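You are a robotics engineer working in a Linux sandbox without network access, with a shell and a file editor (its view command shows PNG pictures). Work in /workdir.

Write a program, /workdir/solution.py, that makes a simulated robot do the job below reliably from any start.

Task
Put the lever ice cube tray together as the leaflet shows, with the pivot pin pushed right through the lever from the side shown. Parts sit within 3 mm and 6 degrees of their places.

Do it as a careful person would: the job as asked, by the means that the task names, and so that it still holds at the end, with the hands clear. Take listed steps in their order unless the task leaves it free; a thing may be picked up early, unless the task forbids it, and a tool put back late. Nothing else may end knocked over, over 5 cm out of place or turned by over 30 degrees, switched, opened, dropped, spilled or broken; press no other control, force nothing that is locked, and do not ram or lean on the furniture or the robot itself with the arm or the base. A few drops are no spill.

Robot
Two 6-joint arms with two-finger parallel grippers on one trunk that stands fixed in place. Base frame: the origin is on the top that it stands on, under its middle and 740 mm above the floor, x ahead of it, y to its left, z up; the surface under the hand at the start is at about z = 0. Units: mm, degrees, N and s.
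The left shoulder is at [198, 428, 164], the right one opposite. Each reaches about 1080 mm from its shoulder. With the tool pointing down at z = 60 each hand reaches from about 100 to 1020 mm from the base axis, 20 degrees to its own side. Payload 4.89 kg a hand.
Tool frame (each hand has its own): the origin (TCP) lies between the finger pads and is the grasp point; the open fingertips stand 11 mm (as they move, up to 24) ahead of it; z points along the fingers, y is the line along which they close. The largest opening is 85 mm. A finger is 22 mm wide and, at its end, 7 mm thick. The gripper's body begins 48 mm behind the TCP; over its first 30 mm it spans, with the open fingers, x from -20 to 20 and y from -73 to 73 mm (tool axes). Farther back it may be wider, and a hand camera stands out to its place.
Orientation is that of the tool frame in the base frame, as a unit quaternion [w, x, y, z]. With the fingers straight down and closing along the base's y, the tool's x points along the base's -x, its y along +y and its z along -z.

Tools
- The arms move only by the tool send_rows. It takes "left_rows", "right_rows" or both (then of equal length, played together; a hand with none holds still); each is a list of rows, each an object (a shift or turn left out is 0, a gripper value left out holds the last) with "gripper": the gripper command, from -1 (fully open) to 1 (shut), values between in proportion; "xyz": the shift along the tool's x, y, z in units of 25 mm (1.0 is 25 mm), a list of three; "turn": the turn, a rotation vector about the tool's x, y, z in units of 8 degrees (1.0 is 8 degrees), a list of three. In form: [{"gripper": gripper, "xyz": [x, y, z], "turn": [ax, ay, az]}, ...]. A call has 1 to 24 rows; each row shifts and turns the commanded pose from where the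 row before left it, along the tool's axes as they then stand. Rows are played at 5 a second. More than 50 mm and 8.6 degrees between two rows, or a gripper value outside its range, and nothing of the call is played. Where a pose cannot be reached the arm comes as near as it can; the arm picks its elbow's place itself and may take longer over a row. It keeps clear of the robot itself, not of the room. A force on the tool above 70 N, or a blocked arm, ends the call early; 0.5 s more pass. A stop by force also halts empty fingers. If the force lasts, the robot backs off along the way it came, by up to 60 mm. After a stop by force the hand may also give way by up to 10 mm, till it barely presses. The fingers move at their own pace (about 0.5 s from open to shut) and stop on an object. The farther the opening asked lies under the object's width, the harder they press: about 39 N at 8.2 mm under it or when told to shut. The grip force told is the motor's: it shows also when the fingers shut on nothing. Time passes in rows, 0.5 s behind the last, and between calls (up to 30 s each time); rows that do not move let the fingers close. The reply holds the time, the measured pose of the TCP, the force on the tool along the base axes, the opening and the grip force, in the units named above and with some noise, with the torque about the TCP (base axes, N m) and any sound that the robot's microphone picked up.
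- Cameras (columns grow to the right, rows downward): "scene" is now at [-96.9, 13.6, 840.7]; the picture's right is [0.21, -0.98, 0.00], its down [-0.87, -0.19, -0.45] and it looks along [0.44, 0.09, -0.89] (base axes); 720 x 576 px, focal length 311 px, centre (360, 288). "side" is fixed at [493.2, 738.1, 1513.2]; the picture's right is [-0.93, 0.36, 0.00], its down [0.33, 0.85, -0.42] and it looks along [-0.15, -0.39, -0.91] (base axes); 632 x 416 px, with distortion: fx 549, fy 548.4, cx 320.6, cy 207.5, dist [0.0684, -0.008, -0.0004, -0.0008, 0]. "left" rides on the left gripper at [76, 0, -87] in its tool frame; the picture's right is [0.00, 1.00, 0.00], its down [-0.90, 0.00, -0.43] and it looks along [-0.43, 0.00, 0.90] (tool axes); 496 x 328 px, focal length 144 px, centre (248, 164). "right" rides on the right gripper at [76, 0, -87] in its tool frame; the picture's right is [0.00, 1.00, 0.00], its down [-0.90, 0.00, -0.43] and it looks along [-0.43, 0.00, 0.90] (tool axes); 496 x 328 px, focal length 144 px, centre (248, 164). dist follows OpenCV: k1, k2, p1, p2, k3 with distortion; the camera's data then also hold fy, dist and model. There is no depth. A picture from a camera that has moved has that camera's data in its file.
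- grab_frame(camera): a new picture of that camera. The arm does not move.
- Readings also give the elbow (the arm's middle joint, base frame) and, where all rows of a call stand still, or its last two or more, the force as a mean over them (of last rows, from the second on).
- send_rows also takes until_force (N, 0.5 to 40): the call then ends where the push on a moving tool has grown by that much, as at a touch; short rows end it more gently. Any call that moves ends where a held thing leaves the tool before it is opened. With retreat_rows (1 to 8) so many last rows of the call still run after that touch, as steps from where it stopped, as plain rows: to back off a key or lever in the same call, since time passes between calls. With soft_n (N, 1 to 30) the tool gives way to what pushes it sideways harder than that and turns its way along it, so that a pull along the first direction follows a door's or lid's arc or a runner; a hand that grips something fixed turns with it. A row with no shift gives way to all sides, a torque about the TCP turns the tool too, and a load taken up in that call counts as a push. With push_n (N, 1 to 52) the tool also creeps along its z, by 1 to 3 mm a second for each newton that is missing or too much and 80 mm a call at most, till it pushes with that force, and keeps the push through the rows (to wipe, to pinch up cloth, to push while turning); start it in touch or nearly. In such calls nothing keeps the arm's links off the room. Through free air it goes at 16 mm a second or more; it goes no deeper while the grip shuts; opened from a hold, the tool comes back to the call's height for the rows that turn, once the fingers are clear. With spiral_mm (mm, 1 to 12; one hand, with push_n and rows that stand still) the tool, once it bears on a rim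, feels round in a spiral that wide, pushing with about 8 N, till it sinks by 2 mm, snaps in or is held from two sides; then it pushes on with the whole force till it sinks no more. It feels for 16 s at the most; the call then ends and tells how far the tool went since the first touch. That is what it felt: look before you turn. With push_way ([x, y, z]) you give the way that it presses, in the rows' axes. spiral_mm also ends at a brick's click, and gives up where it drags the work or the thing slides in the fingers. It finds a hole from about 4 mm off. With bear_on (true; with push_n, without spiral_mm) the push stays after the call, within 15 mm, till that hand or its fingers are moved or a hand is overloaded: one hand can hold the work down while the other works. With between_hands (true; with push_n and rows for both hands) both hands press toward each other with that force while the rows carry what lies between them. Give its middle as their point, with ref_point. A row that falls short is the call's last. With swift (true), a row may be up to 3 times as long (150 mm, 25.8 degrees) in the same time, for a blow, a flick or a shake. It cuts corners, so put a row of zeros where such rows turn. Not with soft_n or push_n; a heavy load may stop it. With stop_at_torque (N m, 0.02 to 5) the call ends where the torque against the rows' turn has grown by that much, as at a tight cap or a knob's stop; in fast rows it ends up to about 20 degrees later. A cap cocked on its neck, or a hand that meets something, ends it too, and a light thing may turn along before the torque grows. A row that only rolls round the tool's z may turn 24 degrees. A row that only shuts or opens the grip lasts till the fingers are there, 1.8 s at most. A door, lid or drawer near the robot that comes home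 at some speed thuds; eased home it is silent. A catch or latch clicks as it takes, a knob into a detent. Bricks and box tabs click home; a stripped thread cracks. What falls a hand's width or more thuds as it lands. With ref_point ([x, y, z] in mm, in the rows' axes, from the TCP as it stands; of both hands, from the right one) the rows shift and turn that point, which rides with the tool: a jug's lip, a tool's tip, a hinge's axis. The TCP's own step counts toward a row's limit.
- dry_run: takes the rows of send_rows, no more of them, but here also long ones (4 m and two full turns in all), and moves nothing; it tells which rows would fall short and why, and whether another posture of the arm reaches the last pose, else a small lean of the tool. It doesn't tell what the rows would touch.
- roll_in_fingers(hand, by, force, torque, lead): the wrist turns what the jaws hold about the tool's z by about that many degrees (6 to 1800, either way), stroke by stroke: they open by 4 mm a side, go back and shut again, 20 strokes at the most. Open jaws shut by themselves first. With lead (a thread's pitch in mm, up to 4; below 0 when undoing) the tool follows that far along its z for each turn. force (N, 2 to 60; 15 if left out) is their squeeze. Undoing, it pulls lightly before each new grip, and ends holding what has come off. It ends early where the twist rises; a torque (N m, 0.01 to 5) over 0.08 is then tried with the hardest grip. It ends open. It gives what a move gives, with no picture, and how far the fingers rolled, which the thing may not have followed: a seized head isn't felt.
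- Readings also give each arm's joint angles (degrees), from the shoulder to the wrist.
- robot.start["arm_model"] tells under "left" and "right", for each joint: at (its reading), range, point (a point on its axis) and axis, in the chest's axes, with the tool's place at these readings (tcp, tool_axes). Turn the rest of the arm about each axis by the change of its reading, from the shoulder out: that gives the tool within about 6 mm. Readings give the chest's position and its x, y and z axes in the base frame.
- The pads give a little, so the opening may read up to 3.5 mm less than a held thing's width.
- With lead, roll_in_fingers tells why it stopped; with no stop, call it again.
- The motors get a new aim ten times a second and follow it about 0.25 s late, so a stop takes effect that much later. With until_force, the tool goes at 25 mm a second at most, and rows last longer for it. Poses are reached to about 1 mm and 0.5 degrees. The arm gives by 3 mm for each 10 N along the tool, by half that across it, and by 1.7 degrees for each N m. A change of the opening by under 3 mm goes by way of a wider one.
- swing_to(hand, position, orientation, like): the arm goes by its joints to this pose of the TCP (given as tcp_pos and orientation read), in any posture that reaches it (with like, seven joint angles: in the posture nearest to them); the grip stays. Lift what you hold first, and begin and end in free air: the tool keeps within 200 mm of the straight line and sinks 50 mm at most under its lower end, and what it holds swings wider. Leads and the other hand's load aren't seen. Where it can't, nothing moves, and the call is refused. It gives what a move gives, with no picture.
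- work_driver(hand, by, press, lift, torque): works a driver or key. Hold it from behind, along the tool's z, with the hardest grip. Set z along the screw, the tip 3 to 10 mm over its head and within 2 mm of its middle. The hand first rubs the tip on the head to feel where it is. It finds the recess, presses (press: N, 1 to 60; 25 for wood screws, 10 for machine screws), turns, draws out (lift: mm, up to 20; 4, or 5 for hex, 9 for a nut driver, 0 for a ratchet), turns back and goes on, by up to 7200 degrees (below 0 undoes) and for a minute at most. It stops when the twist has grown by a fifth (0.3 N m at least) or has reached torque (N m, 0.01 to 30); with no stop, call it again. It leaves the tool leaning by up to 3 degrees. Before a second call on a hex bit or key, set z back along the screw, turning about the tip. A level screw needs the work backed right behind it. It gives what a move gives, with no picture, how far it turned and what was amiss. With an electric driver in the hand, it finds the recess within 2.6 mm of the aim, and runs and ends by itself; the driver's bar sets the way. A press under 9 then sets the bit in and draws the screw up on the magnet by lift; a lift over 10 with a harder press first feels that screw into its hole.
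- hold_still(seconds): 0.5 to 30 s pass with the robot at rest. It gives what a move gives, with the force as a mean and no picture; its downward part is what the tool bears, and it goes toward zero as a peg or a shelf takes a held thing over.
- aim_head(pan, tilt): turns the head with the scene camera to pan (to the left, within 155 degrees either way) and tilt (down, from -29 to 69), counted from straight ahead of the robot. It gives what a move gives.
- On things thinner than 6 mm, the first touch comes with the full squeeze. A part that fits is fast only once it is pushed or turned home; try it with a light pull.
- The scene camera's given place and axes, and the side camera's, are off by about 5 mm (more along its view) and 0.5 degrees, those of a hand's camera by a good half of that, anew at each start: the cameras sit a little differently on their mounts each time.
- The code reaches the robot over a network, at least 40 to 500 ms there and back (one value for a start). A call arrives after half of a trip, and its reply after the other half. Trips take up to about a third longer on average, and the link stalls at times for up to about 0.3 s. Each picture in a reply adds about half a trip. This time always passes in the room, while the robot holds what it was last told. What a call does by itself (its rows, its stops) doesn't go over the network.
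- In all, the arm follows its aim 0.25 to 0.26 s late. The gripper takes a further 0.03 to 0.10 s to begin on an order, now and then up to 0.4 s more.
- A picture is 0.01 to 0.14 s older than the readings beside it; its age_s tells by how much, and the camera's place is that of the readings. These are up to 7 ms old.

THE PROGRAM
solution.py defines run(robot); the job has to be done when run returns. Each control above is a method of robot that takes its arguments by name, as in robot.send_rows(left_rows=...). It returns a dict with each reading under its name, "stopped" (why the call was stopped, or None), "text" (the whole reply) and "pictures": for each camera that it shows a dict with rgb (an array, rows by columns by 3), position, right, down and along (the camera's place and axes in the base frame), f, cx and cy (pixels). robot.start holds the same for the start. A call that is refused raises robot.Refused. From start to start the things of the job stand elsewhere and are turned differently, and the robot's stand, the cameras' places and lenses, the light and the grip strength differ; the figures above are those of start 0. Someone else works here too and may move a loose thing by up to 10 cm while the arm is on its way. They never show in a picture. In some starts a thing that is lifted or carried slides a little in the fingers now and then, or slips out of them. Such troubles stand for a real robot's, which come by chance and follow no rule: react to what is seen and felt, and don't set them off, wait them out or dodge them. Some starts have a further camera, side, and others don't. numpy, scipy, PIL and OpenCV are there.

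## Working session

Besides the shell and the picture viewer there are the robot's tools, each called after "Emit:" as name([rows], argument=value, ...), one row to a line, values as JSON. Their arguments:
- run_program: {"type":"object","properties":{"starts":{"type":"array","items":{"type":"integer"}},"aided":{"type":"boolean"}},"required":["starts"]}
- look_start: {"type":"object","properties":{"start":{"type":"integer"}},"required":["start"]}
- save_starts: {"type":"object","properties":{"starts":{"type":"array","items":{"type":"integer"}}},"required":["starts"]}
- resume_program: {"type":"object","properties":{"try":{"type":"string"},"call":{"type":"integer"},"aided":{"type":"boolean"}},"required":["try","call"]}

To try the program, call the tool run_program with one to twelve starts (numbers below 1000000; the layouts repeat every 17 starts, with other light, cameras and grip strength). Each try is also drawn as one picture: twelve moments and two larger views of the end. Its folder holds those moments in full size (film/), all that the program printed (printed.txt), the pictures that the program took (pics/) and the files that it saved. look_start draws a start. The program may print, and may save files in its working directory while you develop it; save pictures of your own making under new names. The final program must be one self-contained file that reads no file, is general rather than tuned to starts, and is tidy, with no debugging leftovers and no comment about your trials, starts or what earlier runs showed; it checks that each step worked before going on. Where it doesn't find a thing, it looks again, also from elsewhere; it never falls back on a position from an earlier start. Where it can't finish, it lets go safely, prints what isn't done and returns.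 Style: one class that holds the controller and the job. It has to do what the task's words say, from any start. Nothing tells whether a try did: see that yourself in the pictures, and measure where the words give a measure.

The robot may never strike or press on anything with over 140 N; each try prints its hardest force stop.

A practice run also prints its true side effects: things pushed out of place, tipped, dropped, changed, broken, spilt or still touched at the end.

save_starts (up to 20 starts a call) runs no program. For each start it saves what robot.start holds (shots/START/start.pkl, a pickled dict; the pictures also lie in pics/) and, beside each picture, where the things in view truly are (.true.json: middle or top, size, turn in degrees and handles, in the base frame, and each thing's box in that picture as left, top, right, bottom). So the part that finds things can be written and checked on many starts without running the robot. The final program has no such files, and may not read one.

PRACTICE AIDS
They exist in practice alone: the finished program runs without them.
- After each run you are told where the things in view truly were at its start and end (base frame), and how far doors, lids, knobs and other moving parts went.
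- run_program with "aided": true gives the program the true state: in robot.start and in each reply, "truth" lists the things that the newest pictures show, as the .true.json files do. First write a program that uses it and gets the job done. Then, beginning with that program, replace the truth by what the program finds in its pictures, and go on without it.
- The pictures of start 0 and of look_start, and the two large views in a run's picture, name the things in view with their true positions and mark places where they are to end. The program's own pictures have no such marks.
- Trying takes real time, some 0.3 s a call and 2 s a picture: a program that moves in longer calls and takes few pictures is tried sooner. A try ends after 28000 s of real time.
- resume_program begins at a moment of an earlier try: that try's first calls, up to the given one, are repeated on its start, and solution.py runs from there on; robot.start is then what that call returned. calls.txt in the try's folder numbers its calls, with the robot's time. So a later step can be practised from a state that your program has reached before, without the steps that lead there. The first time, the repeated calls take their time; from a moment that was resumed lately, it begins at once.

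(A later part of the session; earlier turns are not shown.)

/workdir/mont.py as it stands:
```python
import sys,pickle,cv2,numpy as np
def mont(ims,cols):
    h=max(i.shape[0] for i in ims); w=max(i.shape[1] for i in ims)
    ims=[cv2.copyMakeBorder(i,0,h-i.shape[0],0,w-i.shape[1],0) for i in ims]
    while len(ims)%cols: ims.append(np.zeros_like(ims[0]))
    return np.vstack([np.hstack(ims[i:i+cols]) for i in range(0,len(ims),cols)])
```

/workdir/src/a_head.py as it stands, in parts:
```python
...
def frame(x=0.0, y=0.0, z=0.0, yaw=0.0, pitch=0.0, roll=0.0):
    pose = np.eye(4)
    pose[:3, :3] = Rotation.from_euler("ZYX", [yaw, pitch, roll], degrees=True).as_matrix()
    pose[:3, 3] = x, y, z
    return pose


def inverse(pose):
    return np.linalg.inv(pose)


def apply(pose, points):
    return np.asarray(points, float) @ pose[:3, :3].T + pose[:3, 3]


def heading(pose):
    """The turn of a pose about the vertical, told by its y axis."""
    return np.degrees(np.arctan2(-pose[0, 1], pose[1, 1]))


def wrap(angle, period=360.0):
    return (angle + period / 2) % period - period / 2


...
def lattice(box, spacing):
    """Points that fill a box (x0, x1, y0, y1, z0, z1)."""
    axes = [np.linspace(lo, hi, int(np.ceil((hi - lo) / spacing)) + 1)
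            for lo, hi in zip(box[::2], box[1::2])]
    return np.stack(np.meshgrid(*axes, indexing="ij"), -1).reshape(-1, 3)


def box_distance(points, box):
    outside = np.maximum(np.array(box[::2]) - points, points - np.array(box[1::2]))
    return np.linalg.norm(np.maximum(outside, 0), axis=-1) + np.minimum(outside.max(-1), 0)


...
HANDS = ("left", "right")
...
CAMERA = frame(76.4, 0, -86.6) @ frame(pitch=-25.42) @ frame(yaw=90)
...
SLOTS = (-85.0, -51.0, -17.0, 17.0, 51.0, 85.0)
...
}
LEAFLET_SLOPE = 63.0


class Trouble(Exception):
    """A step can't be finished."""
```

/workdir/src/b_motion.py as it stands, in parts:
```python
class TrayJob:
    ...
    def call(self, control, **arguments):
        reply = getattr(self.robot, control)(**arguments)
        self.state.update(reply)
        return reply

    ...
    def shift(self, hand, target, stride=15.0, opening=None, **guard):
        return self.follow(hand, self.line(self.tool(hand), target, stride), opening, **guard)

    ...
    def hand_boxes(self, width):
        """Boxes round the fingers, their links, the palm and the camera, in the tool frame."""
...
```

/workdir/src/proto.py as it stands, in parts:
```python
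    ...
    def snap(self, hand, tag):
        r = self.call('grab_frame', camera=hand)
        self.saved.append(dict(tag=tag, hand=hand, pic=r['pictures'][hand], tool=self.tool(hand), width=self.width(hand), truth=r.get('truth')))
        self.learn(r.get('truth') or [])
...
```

View /workdir/v/a.png

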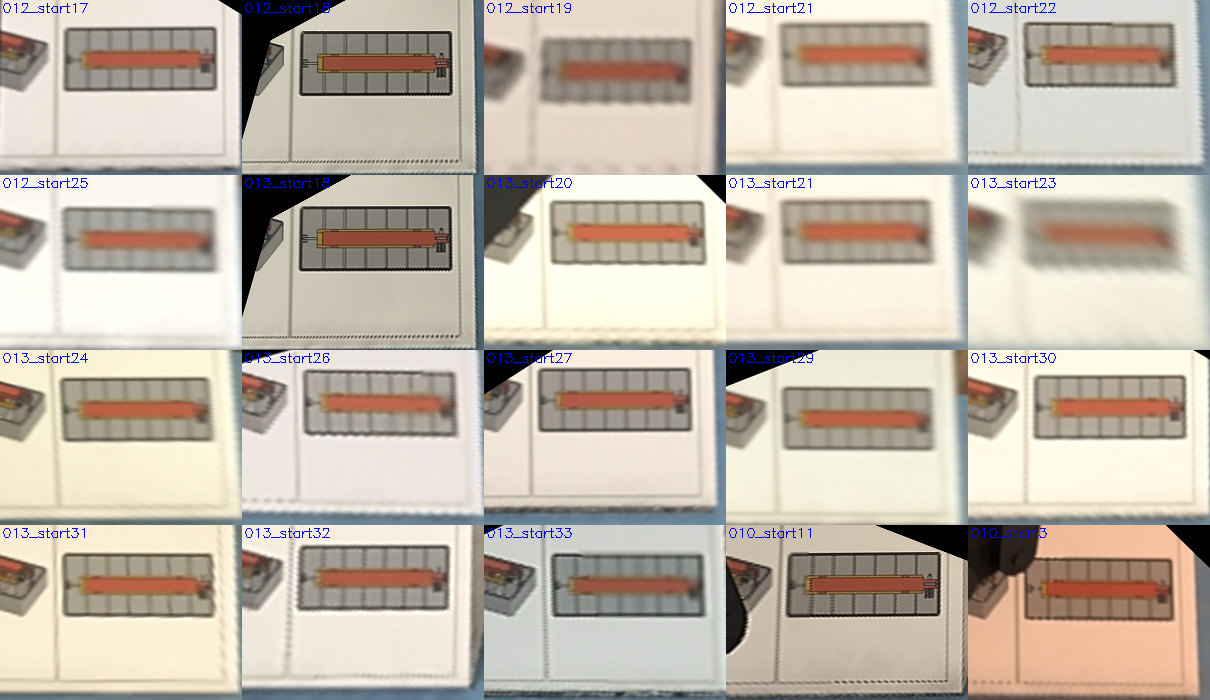

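```bash
cd /workdir && cat > data.py <<'E'
import pickle,glob,numpy as np,cv2,sys
exec(open('src/a_head.py').read())
NAMES={'ice cube pan':'pan','slotted spine':'spine','link rail':'rail','pivot pin':'pin'}
def true_pose(t):
    n=NAMES.get(t['name'],t['name']); x,y,_=t['centre']; T=frame(x,y,t['foot_top_z'][0],t['yaw'])
    if n=='divider': T=T@frame(yaw=90)
    if n=='pin': T=T@frame(yaw=90)@frame(-4); T[2,3]=t['centre'][2]-7.5 if t['centre'][2]>10 else 0
    if n=='leaflet': T=T@frame(yaw=90)@frame(-96)@frame(yaw=180,pitch=63)
    return n,T
def truths(s):
    D={}
    for t in s['truth']:
        n,T=true_pose(t); D.setdefault(n,[]).append(T)
    return D
RUNS=sorted(glob.glob('runs/01[23]_*'))
def load(run): return pickle.load(open(run+'/snaps.pkl','rb'))
E
python - <<'E'
import os; os.chdir('/workdir')
from data import *
np.set_printoptions(precision=2,suppress=True,linewidth=170)
PTS={'lever':lattice((-90,70,-4,4,17,17),10),'rail':lattice((-90,90,12.5,12.5,11,11),10),'pan':lattice((-90,90,-25,25,4,4),15),
 'spine stand':lattice((-50,50,10,14,5,5),10),'divider stand':np.array([[x,y,17] for x in(-84,-42,0,42,84) for y in(-20,0,20)]),'pin':np.array([[-8,0,12.]]),'leaflet':lattice((-40,-15,-190,190,0,0),20)}
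st={k:[] for k in PTS}; tab=[]
for run in RUNS:
    row=[]
    for s in load(run):
        if s['tag'] not in('over','cal','spine hover','rail hover','pin hover','lever hover'): continue
        im=s['pic']['rgb'].astype('f4')+2; C=inverse(s['tool']@CAMERA)
        def samp(P):
            c=apply(C,P); c=c[c[:,2]>30]; uv=(c[:,:2]/c[:,2:]*s['pic']['f']+[247.5,163.5]).round().astype(int)
            uv=uv[(uv[:,0]>=0)&(uv[:,0]<496)&(uv[:,1]>=0)&(uv[:,1]<175)]
            return im[uv[:,1],uv[:,0]]
        v=samp(lattice((50,600,-600,600,0,0),12)); v=v[v[:,2]>1.1*v[:,0]]
        t=np.median(v,0); row.append((s['hand'],t))
        for n,Ts in truths(s).items():
            if n in PTS:
                v=samp(apply(Ts[0],PTS[n]))
                if len(v): 
                    l=np.log(np.median(v,0)/t); st[n].append([l[0]-l[1],l[2]-l[1],l.mean()])
    for h in HANDS:
        a=np.array([t for k,t in row if k==h]); l=np.log(a)
        print(run[5:],h[0],np.median(a,0),'rg,bg',np.median(l[:,0]-l[:,1]).round(2),np.median(l[:,2]-l[:,1]).round(2),'sd',(l[:,0]-l[:,1]).std().round(3),l[:,1].std().round(2),end=' | ')
    print()
for n,v in st.items(): print(n,len(v)); print(np.percentile(v,[3,15,50,85,97],axis=0).T)
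E
```

```text
012_start17 l [118. 151. 177.] rg,bg -0.25 0.16 sd 0.007 0.06 | 012_start17 r [110. 136. 156.] rg,bg -0.21 0.14 sd 0.011 0.05 | 
012_start18 l [115. 144. 161.] rg,bg -0.24 0.12 sd 0.01 0.04 | 012_start18 r [ 98.  122.5 136.5] rg,bg -0.23 0.11 sd 0.006 0.07 | 
012_start19 l [125. 158. 176.] rg,bg -0.23 0.11 sd 0.008 0.11 | 012_start19 r [114. 136. 153.] rg,bg -0.18 0.12 sd 0.006 0.07 | 
012_start21 l [132. 155. 168.] rg,bg -0.17 0.08 sd 0.006 0.09 | 012_start21 r [123. 151. 164.] rg,bg -0.18 0.08 sd 0.009 0.07 | 
012_start22 l [110. 131. 145.] rg,bg -0.19 0.1 sd 0.01 0.1 | 012_start22 r [142. 168. 186.] rg,bg -0.18 0.11 sd 0.011 0.07 | 
012_start25 l [112. 145. 164.] rg,bg -0.25 0.13 sd 0.01 0.04 | 012_start25 r [119. 150. 176.] rg,bg -0.24 0.15 sd 0.012 0.08 | 
013_start18 l [115. 144. 161.] rg,bg -0.24 0.12 sd 0.008 0.04 | 013_start18 r [ 97. 121. 135.] rg,bg -0.23 0.11 sd 0.007 0.09 | 
013_start20 l [123. 148. 157.] rg,bg -0.2 0.06 sd 0.009 0.04 | 013_start20 r [105. 131. 142.] rg,bg -0.22 0.08 sd 0.007 0.07 | 
013_start21 l [131. 154. 167.] rg,bg -0.16 0.09 sd 0.007 0.09 | 013_start21 r [129. 155. 168.] rg,bg -0.18 0.08 sd 0.006 0.07 | 
013_start23 l [125. 154. 168.] rg,bg -0.22 0.09 sd 0.006 0.07 | 013_start23 r [ 83.5 105.5 116. ] rg,bg -0.23 0.09 sd 0.005 0.06 | 
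013_start24 l [130. 158. 166.] rg,bg -0.2 0.05 sd 0.005 0.05 | 013_start24 r [127. 155. 168.] rg,bg -0.2 0.08 sd 0.007 0.12 | 
013_start26 l [128. 159. 180.] rg,bg -0.21 0.13 sd 0.011 0.14 | 013_start26 r [139. 175. 199.] rg,bg -0.23 0.13 sd 0.011 0.06 | 
013_start27 l [104. 127. 145.] rg,bg -0.2 0.13 sd 0.006 0.07 | 013_start27 r [ 96. 123. 137.] rg,bg -0.23 0.11 sd 0.012 0.07 | 
013_start29 l [143. 161. 167.] rg,bg -0.12 0.04 sd 0.008 0.08 | 013_start29 r [112.75 138.   149.25] rg,bg -0.2 0.08 sd 0.008 0.05 | 
013_start30 l [124.  149.5 163.5] rg,bg -0.18 0.09 sd 0.007 0.03 | 013_start30 r [115. 139. 152.] rg,bg -0.18 0.09 sd 0.009 0.05 | 
013_start31 l [116. 141. 147.] rg,bg -0.2 0.04 sd 0.008 0.1 | 013_start31 r [124.5 152.  159.5] rg,bg -0.19 0.05 sd 0.011 0.1 | 
013_start32 l [127. 151. 166.] rg,bg -0.17 0.1 sd 0.008 0.09 | 013_start32 r [111.5 139.5 160. ] rg,bg -0.22 0.14 sd 0.01 0.07 | 
013_start33 l [ 94. 124. 144.] rg,bg -0.28 0.15 sd 0.006 0.05 | 013_start33 r [120. 161. 188.] rg,bg -0.27 0.15 sd 0.01 0.05 | 
lever 116
[[ 0.46  0.7   0.83  0.91  0.98]
 [-0.46 -0.41 -0.37 -0.34 -0.24]
 [-0.64 -0.28  0.03  0.17  0.35]]
rail 146
[[ 0.14  0.23  0.37  0.44  0.74]
 [-1.26 -0.96 -0.69 -0.41 -0.12]
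 [-0.76 -0.48 -0.13  0.41  0.55]]
pan 163
[[ 0.15  0.19  0.23  0.25  0.3 ]
 [-0.31 -0.15 -0.14 -0.11 -0.06]
 [-0.5   0.27  0.48  0.6   0.69]]
spine stand 91
[[ 0.33  0.38  0.47  0.51  0.53]
 [-0.65 -0.61 -0.53 -0.31 -0.24]
 [-0.62 -0.49 -0.24  0.11  0.25]]
divider stand 82
[[ 0.34  0.37  0.41  0.47  0.5 ]
 [-0.58 -0.47 -0.41 -0.31 -0.21]
 [-0.37 -0.22 -0.1  -0.03  0.03]]
pin 104
[[ 0.06  0.18  0.23  0.28  0.3 ]
 [-0.2  -0.17 -0.14 -0.09 -0.03]
 [-1.21 -1.12 -0.88 -0.47 -0.17]]
leaflet 99
[[ 0.16  0.2   0.25  0.26  0.27]
 [-0.2  -0.19 -0.18 -0.15 -0.12]
 [ 0.42  0.45  0.5   0.55  0.6 ]]
```

```bash
cd /workdir && python - <<'E'
from data import *
from mont import mont
np.set_printoptions(precision=2,suppress=True,linewidth=170)
ims=[]
for run in RUNS[6:]:
    S=load(run); 
    for h in HANDS:
        M=[]
        for s in S:
            if s['hand']!=h: continue
            p=s['pic']; C=np.eye(4); C[:3,:3]=np.array([p['right'],p['down'],p['along']]).T; C[:3,3]=p['position']
            D=inverse(s['tool']@CAMERA)@C; M.append(np.r_[C[:3,3]-(s['tool']@CAMERA)[:3,3],Rotation.from_matrix(D[:3,:3]).as_rotvec(degrees=True),p['f'],p['cx'],p['cy'],p['rgb'].shape[1]])
        print(run[8:],h[0],np.mean(M,0),np.std(M,0)[:6].max().round(2))
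for run in RUNS[7:17:2]:
    ims+=[s['pic']['rgb'][...,::-1] for s in load(run) if s['tag']=='over'][:4]
cv2.imwrite('v/a.png',mont(ims,4))
E
```

```text
_start18 l [  0.15  -0.79  -0.08  -0.07   0.02  -0.11 144.5  248.   164.   496.  ] 0.22
_start18 r [ -0.95   0.49  -0.08  -0.06   0.03  -0.08 144.5  248.   164.   496.  ] 0.18
_start20 l [  0.72   0.05  -0.16  -0.1    0.01  -0.03 144.5  248.   164.   496.  ] 0.19
_start20 r [ -0.42  -0.93  -0.08  -0.07   0.    -0.04 144.5  248.   164.   496.  ] 0.2
_start21 l [  0.74   0.41  -0.2   -0.08  -0.06   0.06 144.5  248.   164.   496.  ] 0.21
_start21 r [ -0.01  -1.09  -0.07  -0.    -0.04   0.06 144.5  248.   164.   496.  ] 0.21
_start23 l [  0.7   -0.31  -0.11  -0.1    0.01  -0.04 144.5  248.   164.   496.  ] 0.17
_start23 r [ -0.8   -0.74  -0.01  -0.1   -0.02  -0.02 144.5  248.   164.   496.  ] 0.27
_start24 l [ -0.21  -0.49  -0.02  -0.06  -0.04   0.02 144.5  248.   164.   496.  ] 0.31
_start24 r [ -0.33   0.81  -0.11  -0.08  -0.03   0.05 144.5  248.   164.   496.  ] 0.23
_start26 l [  0.2    0.76  -0.24  -0.05   0.04  -0.02 144.5  248.   164.   496.  ] 0.24
_start26 r [  0.86  -0.64  -0.08  -0.06   0.    -0.03 144.5  248.   164.   496.  ] 0.25
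_start27 l [ -0.01   0.5   -0.09  -0.11   0.06  -0.01 144.5  248.   164.   496.  ] 0.21
_start27 r [  0.81  -0.34  -0.13  -0.06   0.02  -0.03 144.5  248.   164.   496.  ] 0.2
_start29 l [  0.34  -0.63  -0.17  -0.04  -0.04   0.1  144.5  248.   164.   496.  ] 0.22
_start29 r [ -0.94   0.18  -0.03  -0.05  -0.02   0.1  144.5  248.   164.   496.  ] 0.24
_start30 l [ -0.12  -0.52  -0.16  -0.03   0.05   0.04 144.5  248.   164.   496.  ] 0.17
_start30 r [ -0.44   0.72  -0.04  -0.08   0.02   0.05 144.5  248.   164.   496.  ] 0.21
_start31 l [ -0.3    0.28  -0.05  -0.05  -0.06   0.08 144.5  248.   164.   496.  ] 0.18
_start31 r [  0.67   0.34  -0.02  -0.03  -0.02   0.05 144.5  248.   164.   496.  ] 0.23
_start32 l [ -0.74  -0.09  -0.17  -0.08  -0.04   0.09 144.5  248.   164.   496.  ] 0.15
_start32 r [  0.37   0.83  -0.13  -0.04  -0.04   0.06 144.5  248.   164.   496.  ] 0.27
_start33 l [  0.62  -0.5   -0.13  -0.08  -0.03  -0.04 144.5  248.   164.   496.  ] 0.22
_start33 r [ -1.08  -0.35  -0.17  -0.07   0.03   0.01 144.5  248.   164.   496.  ] 0.27
```

View /workdir/v/a.png

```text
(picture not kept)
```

```bash
cd /workdir && python - <<'E'
s=open('src/a_head.py').read()
s=s.replace('''def box_distance(''','''def ramp(value, low, high):
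    return np.clip((value - low) / (high - low), 0, 1)


def nudge(step):
    """The pose of a small shift and rotation vector."""
    pose = frame(*step[:3])
    pose[:3, :3] = Rotation.from_rotvec(step[3:], degrees=True).as_matrix()
    return pose


def mirrored(*strokes):
    """Strokes together with their mirror images across the part's long axis."""
    return [(x0, sign * y0, x1, sign * y1, *rest) for x0, y0, x1, y1, *rest in strokes for sign in (1, -1)]


def box_distance(''')
a=s.index("LEAFLET_SLOPE")
s=s[:a]+'''LEAFLET_SLOPE = 63.0

# How things look. A patch is a colour, a rectangle (x0, x1, y0, y1, z) and the width of
# the border beyond which the table shows. A stroke (x0, y0, x1, y1, z, width) is an edge,
# or a thin line if it has a width.
TABLE_TINT = (-0.23, 0.14)
PATCHES = {
    "pan": ("grey", (-120, 120, -47, 47, 38), 12),
    "spine stand": ("wood", (-77, 77, -17, 17, 9), 9),
    "divider stand": ("wood", (-121, 121, -32, 32, 17), 10),
    "rail": ("yellow", (-93, 93, -12, 12, 9), 8),
    "lever": ("red", (-100, 100, -7, 7, 15), 9),
    "pin": ("dark", (-13, -3, -4.5, 4.5, 9), 8),
    "leaflet": ("white", (-287, -10, -200, 200, 0), 22),
}
STROKES = {
    "pan": mirrored((-116, 50.8, 116, 50.8, 38, 2.4))
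    + [(x, -43, x, 43, 38, 2.4) for x in (-123.8, 123.8)],
    "spine stand": mirrored((-58, 20, 58, 20, 5, 0), (62, 20, 79, 20, 16, 0), (-79, 20, -62, 20, 16, 0),
                            (80, 4, 80, 19, 16, 0), (-80, 4, -80, 19, 16, 0)),
    "divider stand": mirrored((-123, 36, 123, 36, 17, 0)) + [(x, -34, x, 34, 17, 0) for x in (-125, 125)],
    "spine": [(-118, 0, 95, 0, 32, 2.6), (101, 0, 114, 0, 62, 2.6), (-121, -.4, -121, .4, 32, 0),
              (116.5, -.4, 116.5, .4, 62, 0)] + [(x, -.4, x, .4, 31, 6) for x in SLOTS],
    "divider": [(-45, 0, -11, 0, 32, 2.6), (11, 0, 45, 0, 32, 2.6), (-6, 0, 6, 0, 48, 2.6)]
    + [(x, -.4, x, .4, 32, 0) for x in (-47.5, 47.5)],
    "rail": mirrored((-94, 15, 94, 15, 11, 0), (96, 11, 96, 14, 11, 0), (-96, 11, -96, 14, 11, 0))
    + [(x, -8, x, 8, 6, 4.5) for x in SLOTS],
    "lever": mirrored((-100, 11, 79, 11, 15, 0), (84, 7, 101, 7, 19, 0), (103, 3, 103, 6, 19, 0),
                      (53, 15, 59, 15, 7, 0), (-87, 15, -81, 15, 7, 0))
    + [(-103, -8, -103, 8, 17, 0), (85, 0, 101, 0, 19, 4)],
    "pin": mirrored((-14, 7.5, -2, 7.5, 10, 0), (0, 4, 0, 6, 12, 0))
    + [(-16, -4, -16, 4, 14, 0), (3, 0, 20, 0, 7.5, 5), (24, -.4, 24, .4, 7.5, 0)],
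}
'''+s[a+len("LEAFLET_SLOPE = 63.0\n"):]
open('src/a_head.py','w').write(s)
E
cat > src/c_vision.py <<'E'

    # ------------------------------------------------------------------ pictures

    def look(self, hand):
        picture = self.call("grab_frame", camera=hand)["pictures"][hand]
        return self.make_view(hand, picture, self.tool(hand), self.width(hand))

    def make_view(self, hand, picture, tool, width):
        """A picture with its colours told relative to the table, and the fingers masked out."""
        axes = np.array([picture["right"], picture["down"], picture["along"]]).T
        tool = tool.copy()
        tool[:3, :3] = Rotation.from_matrix(axes @ CAMERA[:3, :3].T).as_matrix()
        view = SimpleNamespace(hand=hand, tool=tool, focal=picture["f"],
                               centre=np.array([picture["cx"], picture["cy"]]) - 0.5)
        rgb = np.ascontiguousarray(picture["rgb"][..., :3])
        free = np.ones(rgb.shape[:2], np.uint8)
        for box in self.hand_boxes(width)[4:] + [(-20, 20, -45, 45, -90, -47)]:
            corners = self.project(view, apply(tool, lattice(box[:4] + (max(box[4], -85), box[5]), 999)))
            cv2.fillConvexPoly(free, cv2.convexHull(np.clip(corners, -3000, 3000).astype(np.int32)), 0)
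        free[int(0.86 * len(free)):] = 0
        view.free = cv2.erode(free, np.ones((7, 7), np.uint8), borderValue=0).astype(np.float32)

        smooth = cv2.GaussianBlur(rgb.astype(np.float32), (0, 0), 0.6) + 3
        bluish = (view.free > 0) & (smooth[..., 2] > 1.12 * smooth[..., 0]) & (smooth[..., 1] > 50)
        table = np.median(smooth[bluish], axis=0) if bluish.sum() > 200 else np.array([118., 146., 162.])
        view.image = (smooth / table).astype(np.float32)
        red, green, blue = np.moveaxis(np.log(view.image), -1, 0)
        warm, cool = red - green + TABLE_TINT[0], blue - green + TABLE_TINT[1]
        hue, strength = np.degrees(np.arctan2(-cool, warm)), np.hypot(warm, cool)
        light = (red + green + blue) / 3
        bare = ramp((warm * TABLE_TINT[0] + cool * TABLE_TINT[1]) / np.dot(TABLE_TINT, TABLE_TINT), 0.35, 0.75)
        lit = ramp(light, -1.1, -0.8)
        grey = (1 - bare) * ramp(strength, 0.26, 0.16) * lit
        brightness = rgb.mean(-1).astype(np.uint8)
        shade = np.log((cv2.medianBlur(brightness, 51) + 3.0) / smooth.mean(-1))
        colours = {
            "table": bare * lit,
            "grey": grey,
            "white": grey * ramp(light, 0, 0.25),
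            "red": ramp(strength, 0.15, 0.3) * ramp(hue, -25, -5) * ramp(hue, 46, 36),
            "wood": ramp(strength, 0.06, 0.18) * ramp(hue, 33, 44) * ramp(hue, 76, 66) * lit,
            "yellow": ramp(strength, 0.08, 0.22) * ramp(hue, 62, 72) * ramp(hue, 135, 115),
            "dark": np.maximum(ramp(shade, 0.15, 0.5), 0.6 * grey) * (1 - 0.7 * bare),
            "lit": ramp(light, -1.0, -0.7),
        }
        view.colour = {name: layer.astype(np.float32) for name, layer in colours.items()}
        return view

    def project(self, view, points, mount=None):
        camera = view.tool @ (self.mount[view.hand] if mount is None else mount)
        local = (points - camera[:3, 3]) @ camera[:3, :3]
        return local[..., :2] / np.maximum(local[..., 2:], 1.0) * view.focal + view.centre

    @staticmethod
    def sample(layer, pixels, smooth=cv2.INTER_LINEAR):
        """Reads a picture between its pixels; outside it there is zero."""
        pixels = np.clip(pixels, -99, 9999).astype(np.float32)
        pieces = [cv2.remap(layer, pixels[first:first + 30000], None, smooth)
                  for first in range(0, len(pixels), 30000)]
        return np.concatenate(pieces)

    def seen(self, views, colours, points, dark_hides=True):
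        """The mean colours of points over several views, and how well each point shows."""
        total, weights = np.zeros((len(colours),) + points.shape[:-1]), np.zeros(points.shape[:-1])
        for view in views:
            pixels = self.project(view, points)
            weight = self.sample(view.free * view.colour["lit"] if dark_hides else view.free, pixels)
            weight = weight * (500 / np.linalg.norm(points[:, :1] - apply(view.tool, CAMERA[:3, 3]), axis=-1)) ** 3
            weights += weight
            total += [weight * self.sample(view.colour[colour], pixels) for colour in colours]
        return total / (weights + 1e-6), ramp(weights, 0, 0.15)

    def patch_score(self, name, views, poses):
        """How well a thing's colour fills its patch, with bare table round it; 1 is the best."""
        colour, (x0, x1, y0, y1, z), border = PATCHES[name]
        pitch = np.sqrt((x1 - x0) * (y1 - y0) / 28)
        inside = lattice((x0, x1, y0, y1, z, z), pitch)
        around = lattice((x0 - border, x1 + border, y0 - border, y1 + border, z, z), pitch * 1.2)
        around = around[box_distance(around, (x0, x1, y0, y1, -99, 99)) > border - 0.1]
        points = np.einsum("nij,mj->nmi", poses[:, :3, :3], np.vstack([inside, around])) + poses[:, None, :3, 3]
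        (own, table), shown = self.seen(views, (colour, "table"), points, name != "pin")
        count = len(inside)
        filled = np.mean((own * shown + 0.4 * (1 - shown))[:, :count], axis=1)
        framed = np.mean(((1 - own) * (0.5 + 0.5 * table) * shown + 0.6 * (1 - shown))[:, count:], axis=1)
        return filled * framed

    def search(self, name, views, rest, near=None, radius=np.inf):
        """Finds a thing by its colour. rest is its pose at the origin; gives pose and score."""
        colour, (x0, x1, y0, y1, z), _ = PATCHES[name]
        middle = apply(rest, [(x0 + x1) / 2, 0, z])
        centred = frame(-middle[0], -middle[1]) @ rest
        step = np.clip((y1 - y0) / 5, 4, 30)
        spots = lattice(WORK_AREA + (middle[2], middle[2]), step)
        if near is not None:
            spots = spots[np.linalg.norm(spots[:, :2] - near[:2, 3], axis=1) < radius]
        if not len(spots):
            return None, 0.0
        (own,), shown = self.seen(views, (colour,), spots[:, None], name != "pin")
        spots = spots[(own * shown)[:, 0] > 0.4]
        if not len(spots):
            return None, 0.0

        def poses_at(places):
            poses = np.tile(np.eye(4), (len(places), 1, 1))
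            poses[:, :3, :3] = Rotation.from_euler("z", places[:, 2:], degrees=True).as_matrix()
            poses[:, :2, 3] = places[:, :2]
            return poses @ centred

        turn = np.clip(1.2 * np.degrees((y1 - y0) / (x1 - x0)), 5, 15)
        yaws = {"pin": [0.0], "leaflet": np.arange(0, 360, 15.0)}.get(name, np.arange(0, 180, turn))
        spots = spots[::1 + len(spots) * len(yaws) // 12000]
        places = np.array([(x, y, yaw) for x, y, _ in spots for yaw in yaws])
        moves = lattice((-1, 1, -1, 1, -1, 1), 1) * [step, step, turn / 2]
        places = places[np.argsort(-self.patch_score(name, views, poses_at(places)))[:12]]
        for scale in (1.5, 1, 1, 0.5, 0.5, 0.25, 0.12):
            tries = places[:, None] + scale * moves
            scores = self.patch_score(name, views, poses_at(tries.reshape(-1, 3))).reshape(len(places), -1)
            places = tries[np.arange(len(places)), scores.argmax(1)]
        best = scores.max(1).argmax()
        return poses_at(places)[best], scores.max()

    @staticmethod
    def stroke_samples(strokes):
        """Points on strokes, their directions and their widths."""
        points, directions, widths = [], [], []
        for x0, y0, x1, y1, z, width in strokes:
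            length = np.hypot(x1 - x0, y1 - y0)
            count = int(np.clip(length / 3, 3, 40))
            points += list(np.linspace((x0, y0, z), (x1, y1, z), count))
            directions += [((x1 - x0) / length, (y1 - y0) / length, 0)] * count
            widths += [width] * count
        return np.array(points), np.array(directions), np.array(widths, float)

    def stroke_profiles(self, view, pose, samples, offsets, mount=None):
        """Across each visible stroke point: how much the picture looks like that stroke."""
        points, directions, widths = samples
        pixels = self.project(view, apply(pose, points), mount)
        tangent = self.project(view, apply(pose, points + directions), mount) - pixels
        normal = tangent[:, ::-1] * [1, -1] / (np.linalg.norm(tangent, axis=1)[:, None] + 1e-9)
        sideways = np.cross(directions, [0, 0, 1]) * widths[:, None] / 2
        half = np.abs(np.sum((self.project(view, apply(pose, points + sideways), mount) - pixels) * normal, 1))
        shown = self.sample(view.free, pixels[:, None])[:, 0] > 0.99

        def slope(shift):
            spots = pixels[:, None] + (offsets + shift[:, None])[..., None] * normal[:, None]
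            return (self.sample(view.image, spots + 0.5 * normal[:, None], cv2.INTER_CUBIC)
                    - self.sample(view.image, spots - 0.5 * normal[:, None], cv2.INTER_CUBIC))

        half = np.where(widths > 0, np.hypot(half, 0.9), 0)
        product = np.mean(slope(-half) * slope(half), axis=-1)
        strength = np.sqrt(np.maximum(np.where(widths[:, None] > 0, -product, product), 0))
        peaks = np.zeros_like(strength)
        middle = strength[:, 1:-1]
        peaks[:, 1:-1] = (middle >= strength[:, :-2]) * (middle > strength[:, 2:]) * middle ** 2 / (middle ** 2 + 0.05 ** 2)
        return shown, normal, peaks

    def fit(self, name, pose, views, freedom=(4, 4, 0, 0, 0, 3), reach=5.0, calibrate=False):
        """Fits a thing's strokes to pictures; freedom tells how far each coordinate may be off.

        Gives the pose, the share of the strokes that were found and the uncertainty left.
        """
        samples = self.stroke_samples(STROKES[name])
        spread = np.array(tuple(freedom) + ((2, 2, 4, 0.4, 0.4, 0.4) if calibrate else (0,) * 6), float)
        loose = np.flatnonzero(spread)
        values = np.zeros(12)

        def unpack(trial):
            return pose @ nudge(trial[:6]), CAMERA @ nudge(trial[6:]) if calibrate else None

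        for span in (reach, reach / 2, 2.0):
            offsets = np.arange(-span - 1, span + 1.01, 0.125)
            current, mount = unpack(values)
            slopes, peaks = [], []
            for view in views:
                shown, normal, found = self.stroke_profiles(view, current, samples, offsets, mount)
                pixels = self.project(view, apply(current, samples[0]), mount)
                columns = []
                for index in loose:
                    moved, turned = unpack(values + 0.1 * np.eye(12)[index])
                    change = self.project(view, apply(moved, samples[0]), turned) - pixels
                    columns.append(np.sum(change * normal, 1) / 0.1)
                slopes.append(np.array(columns).T[shown])
                peaks.append(found[shown])
            slopes, peaks = np.vstack(slopes), np.vstack(peaks)
            if len(slopes) < 10:
                return pose, 0.0, spread[:6]
            step, prior = np.zeros(len(loose)), np.diag(1 / spread[loose] ** 2)
            for sigma in np.geomspace(0.6 * span, max(0.5, span / 6), 8):
                match = peaks * np.exp(-0.5 * ((offsets - (slopes @ step)[:, None]) / sigma) ** 2)
                support = match.sum(1)
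                aim = match @ offsets / (support + 1e-9)
                weight = 2 * support / (support + 0.4)
                system = slopes.T @ (weight[:, None] * slopes) + prior
                step = np.linalg.solve(system, slopes.T @ (weight * aim) - prior @ values[loose])
            values[loose] += step
        current, mount = unpack(values)
        if calibrate:
            self.mount[views[0].hand] = mount
        doubt = np.zeros(12)
        doubt[loose] = np.sqrt(np.diag(np.linalg.inv(system)))
        return current, float(np.minimum(support, 1).mean()), doubt[:6]
E
sed -i 's/^TRUNK = /WORK_AREA = (-150, 850, -750, 750)\nTRUNK = /' src/a_head.py
cat > vt.py <<'E'
from data import *
import time
src=''.join(open(f'src/{n}.py').read() for n in('a_head','b_motion','c_vision'))
exec(src)
class R: start=pickle.load(open('shots/0/start.pkl','rb'))
np.set_printoptions(precision=2,suppress=True,linewidth=190)
def job(): return TrayJob(R)
def view(j,s): return j.make_view(s['hand'],s['pic'],s['tool'],s['width'])
def bias(s): return np.array(s['pic']['position'])-(s['tool']@CAMERA)[:3,3]
def err(P,T,period=180,b=0):
    P=P.copy(); P[:3,3]+=b
    d=inverse(T)@P; return np.array([d[0,3],d[1,3],d[2,3],wrap(heading(P)-heading(T),period)])
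def draw(j,v,s,name,pose,k=3,im=None,col=(0,255,0)):
    if im is None: im=cv2.resize(s['pic']['rgb'][...,::-1],None,fx=k,fy=k,interpolation=cv2.INTER_CUBIC)
    for u in j.project(v,apply(pose,j.stroke_samples(STROKES[name])[0])): cv2.circle(im,tuple(int(a) for a in np.clip((u+.5)*k-.5,-9,9999).round()),0,col,2)
    return im
E
cat > t_search.py <<'E'
from vt import *
REST={'pan':frame(),'spine stand':frame(),'divider stand':frame(),'rail':frame(z=12),'lever':frame(),'pin':frame(),'leaflet':frame(pitch=63)}
for run in RUNS[6:]+RUNS[:6]:
    S=load(run); j=job(); O=[s for s in S if s['tag']=='over' and s['hand']=='right']
    V=[view(j,s) for s in O]; T={}
    for s in S[:10]: T.update(truths(s))
    t=time.time(); out=[]
    for n in REST:
        P,sc=j.search(n,V,REST[n])
        if n not in T or P is None: out.append(f'{n[:5]} {sc:.2f} ?'); continue
        if n=='pin': e=[*(apply(P,[-8,0,0])-apply(T[n][0],[-8,0,0])),0]
        else: e=err(P,T[n][0],360 if n=='leaflet' else 180)
        out.append(f'{n[:5]} {sc:.2f} {e[0]:4.0f}{e[1]:4.0f}{e[3]:3.0f}')
    print(run[13:],' |'.join(out),f'{time.time()-t:.1f}s')
E
python t_search.py
```

```text
t18 pan 0.79    6  -1  0 |spine 0.91    1   1  0 |divid 0.50  283 843 28 |rail 0.64    2   1 -0 |lever 0.69   -4  -1 -2 |pin 0.85    2  -1  0 |leafl 0.63    2   9  0 1.9s
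t20 pan 0.91   -2   7  0 |spine 0.88    5  -1 -1 |divid 0.51   12   4  1 |rail 0.69    2   2  1 |lever 0.68    5   1 -1 |pin 0.78    2  -3  0 |leafl 0.57   -1   5  1 1.6s
t21 pan 0.93   -1  -5 -1 |spine 0.83    3   0  0 |divid 0.49  -10  10  2 |rail 0.72    1   1 -1 |lever 0.51    0   3 -1 |pin 0.65    1  -0  0 |leafl 0.59    1   9 -1 1.7s
t23 pan 0.86    1  -0  1 |spine 0.83    2   1  0 |divid 0.52   22  -6  1 |rail 0.50    1  -3 -1 |lever 0.54  -31  -0  1 |pin 0.63    1   2  0 |leafl 0.66    0   5  0 1.9s
t24 pan 0.87    4  -7 -0 |spine 0.74    2  -1 -0 |divid 0.49  272 827 28 |rail 0.54   -3   2  1 |lever 0.60    3  -6  1 |pin 0.62    1  -3  0 |leafl 0.51   13  15 -1 1.8s
t26 pan 0.66  273-122 -4 |spine 0.88    1  -1 -0 |divid 0.52  426 675 23 |rail 0.60    2  -1  0 |lever 0.52   30   1 -1 |pin 0.63    0  -1  0 |leafl 0.51    2   5 -0 1.6s
t27 pan 0.58 -193-236 57 |spine 0.76    1  -1  0 |divid 0.50  372 794 29 |rail 0.51   -2  -4  1 |lever 0.53   -0  -3  1 |pin 0.66   -3   3  0 |leafl 0.41    6   6 -3 1.6s
t29 pan 0.77    6   6 -0 |spine 0.76    4   1 -0 |divid 0.50  747 369-10 |rail 0.51    1   2 -3 |lever 0.40 -139 958-60 |pin 0.60    3  -2  0 |leafl 0.60    1   9  1 1.8s
t30 pan 0.91    1   0  0 |spine 0.86   -2  -2 -0 |divid 0.50  832 243-26 |rail 0.70   -2  -2  0 |lever 0.69   -3   0  1 |pin 0.79   -1   1  0 |leafl 0.48  -85  46113 1.6s
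t31 pan 0.84    6   3 -1 |spine 0.75    4  -2 -0 |divid 0.51  830  99-28 |rail 0.52    2  -6 -0 |lever 0.47    9  -4  1 |pin 0.73   -0  -7  0 |leafl 0.57    3  12 -1 1.8s
t32 pan 0.71  194 354 59 |spine 0.77   -7   2 -1 |divid 0.50  562 713 20 |rail 0.53   -5   3 -0 |lever 0.52   42   3 -0 |pin 0.76    4   7  0 |leafl 0.43    6   6  5 1.7s
t33 pan 0.91    2   1  1 |spine 0.89   -3  -0 -0 |divid 0.55    9  -4  0 |rail 0.76   -2  -1  0 |lever 0.71   -2   2 -0 |pin 0.59   -0  -1  0 |leafl 0.63    3   4 -0 1.6s
t17 pan 0.88    0  -3  1 |spine 0.86   -0   2  1 |divid 0.51  888  37-31 |rail 0.55    0   3 -0 |lever 0.60  -11  -1 -0 |pin 0.72    4  -1  0 |leafl 0.45    0  66  0 1.4s
t18 pan 0.78    7  -2  0 |spine 0.91    1   1  0 |divid 0.49  283 843 29 |rail 0.64    2   2  0 |lever 0.68   -2  -1 -1 |pin 0.85    2  -1  0 |leafl 0.61    1   9  0 1.7s
t19 pan 0.84    2  -4 -0 |spine 0.84   -1  -1  0 |divid 0.41  761 530 -1 |rail 0.60   -0   2  0 |lever 0.53   -3   6  3 |pin 0.62   50 655  0 |leafl 0.64    4   0  0 1.7s
t21 pan 0.93   -3  -4 -0 |spine 0.85    2   0  0 |divid 0.49  -11   8  1 |rail 0.71    1   1 -1 |lever 0.49   10   3 -1 |pin 0.69    0  -0  0 |leafl 0.61    1  10  0 1.6s
t22 pan 0.87   -3  -1 -1 |spine 0.79   -3  -5  1 |divid 0.51   10   2 -1 |rail 0.65   -3  -1 -2 |lever 0.63    3  -0  1 |pin 0.72   -4  -3  0 |leafl 0.46  -12 112-178 1.6s
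t25 pan 0.83    1  -0  0 |spine 0.84   -1  -1  0 |divid 0.43  442 625 19 |rail 0.60   -0   0 -1 |lever 0.66   -1   0  0 |pin 0.59    1   2  0 |leafl 0.61    1   5 -1 1.7s
```

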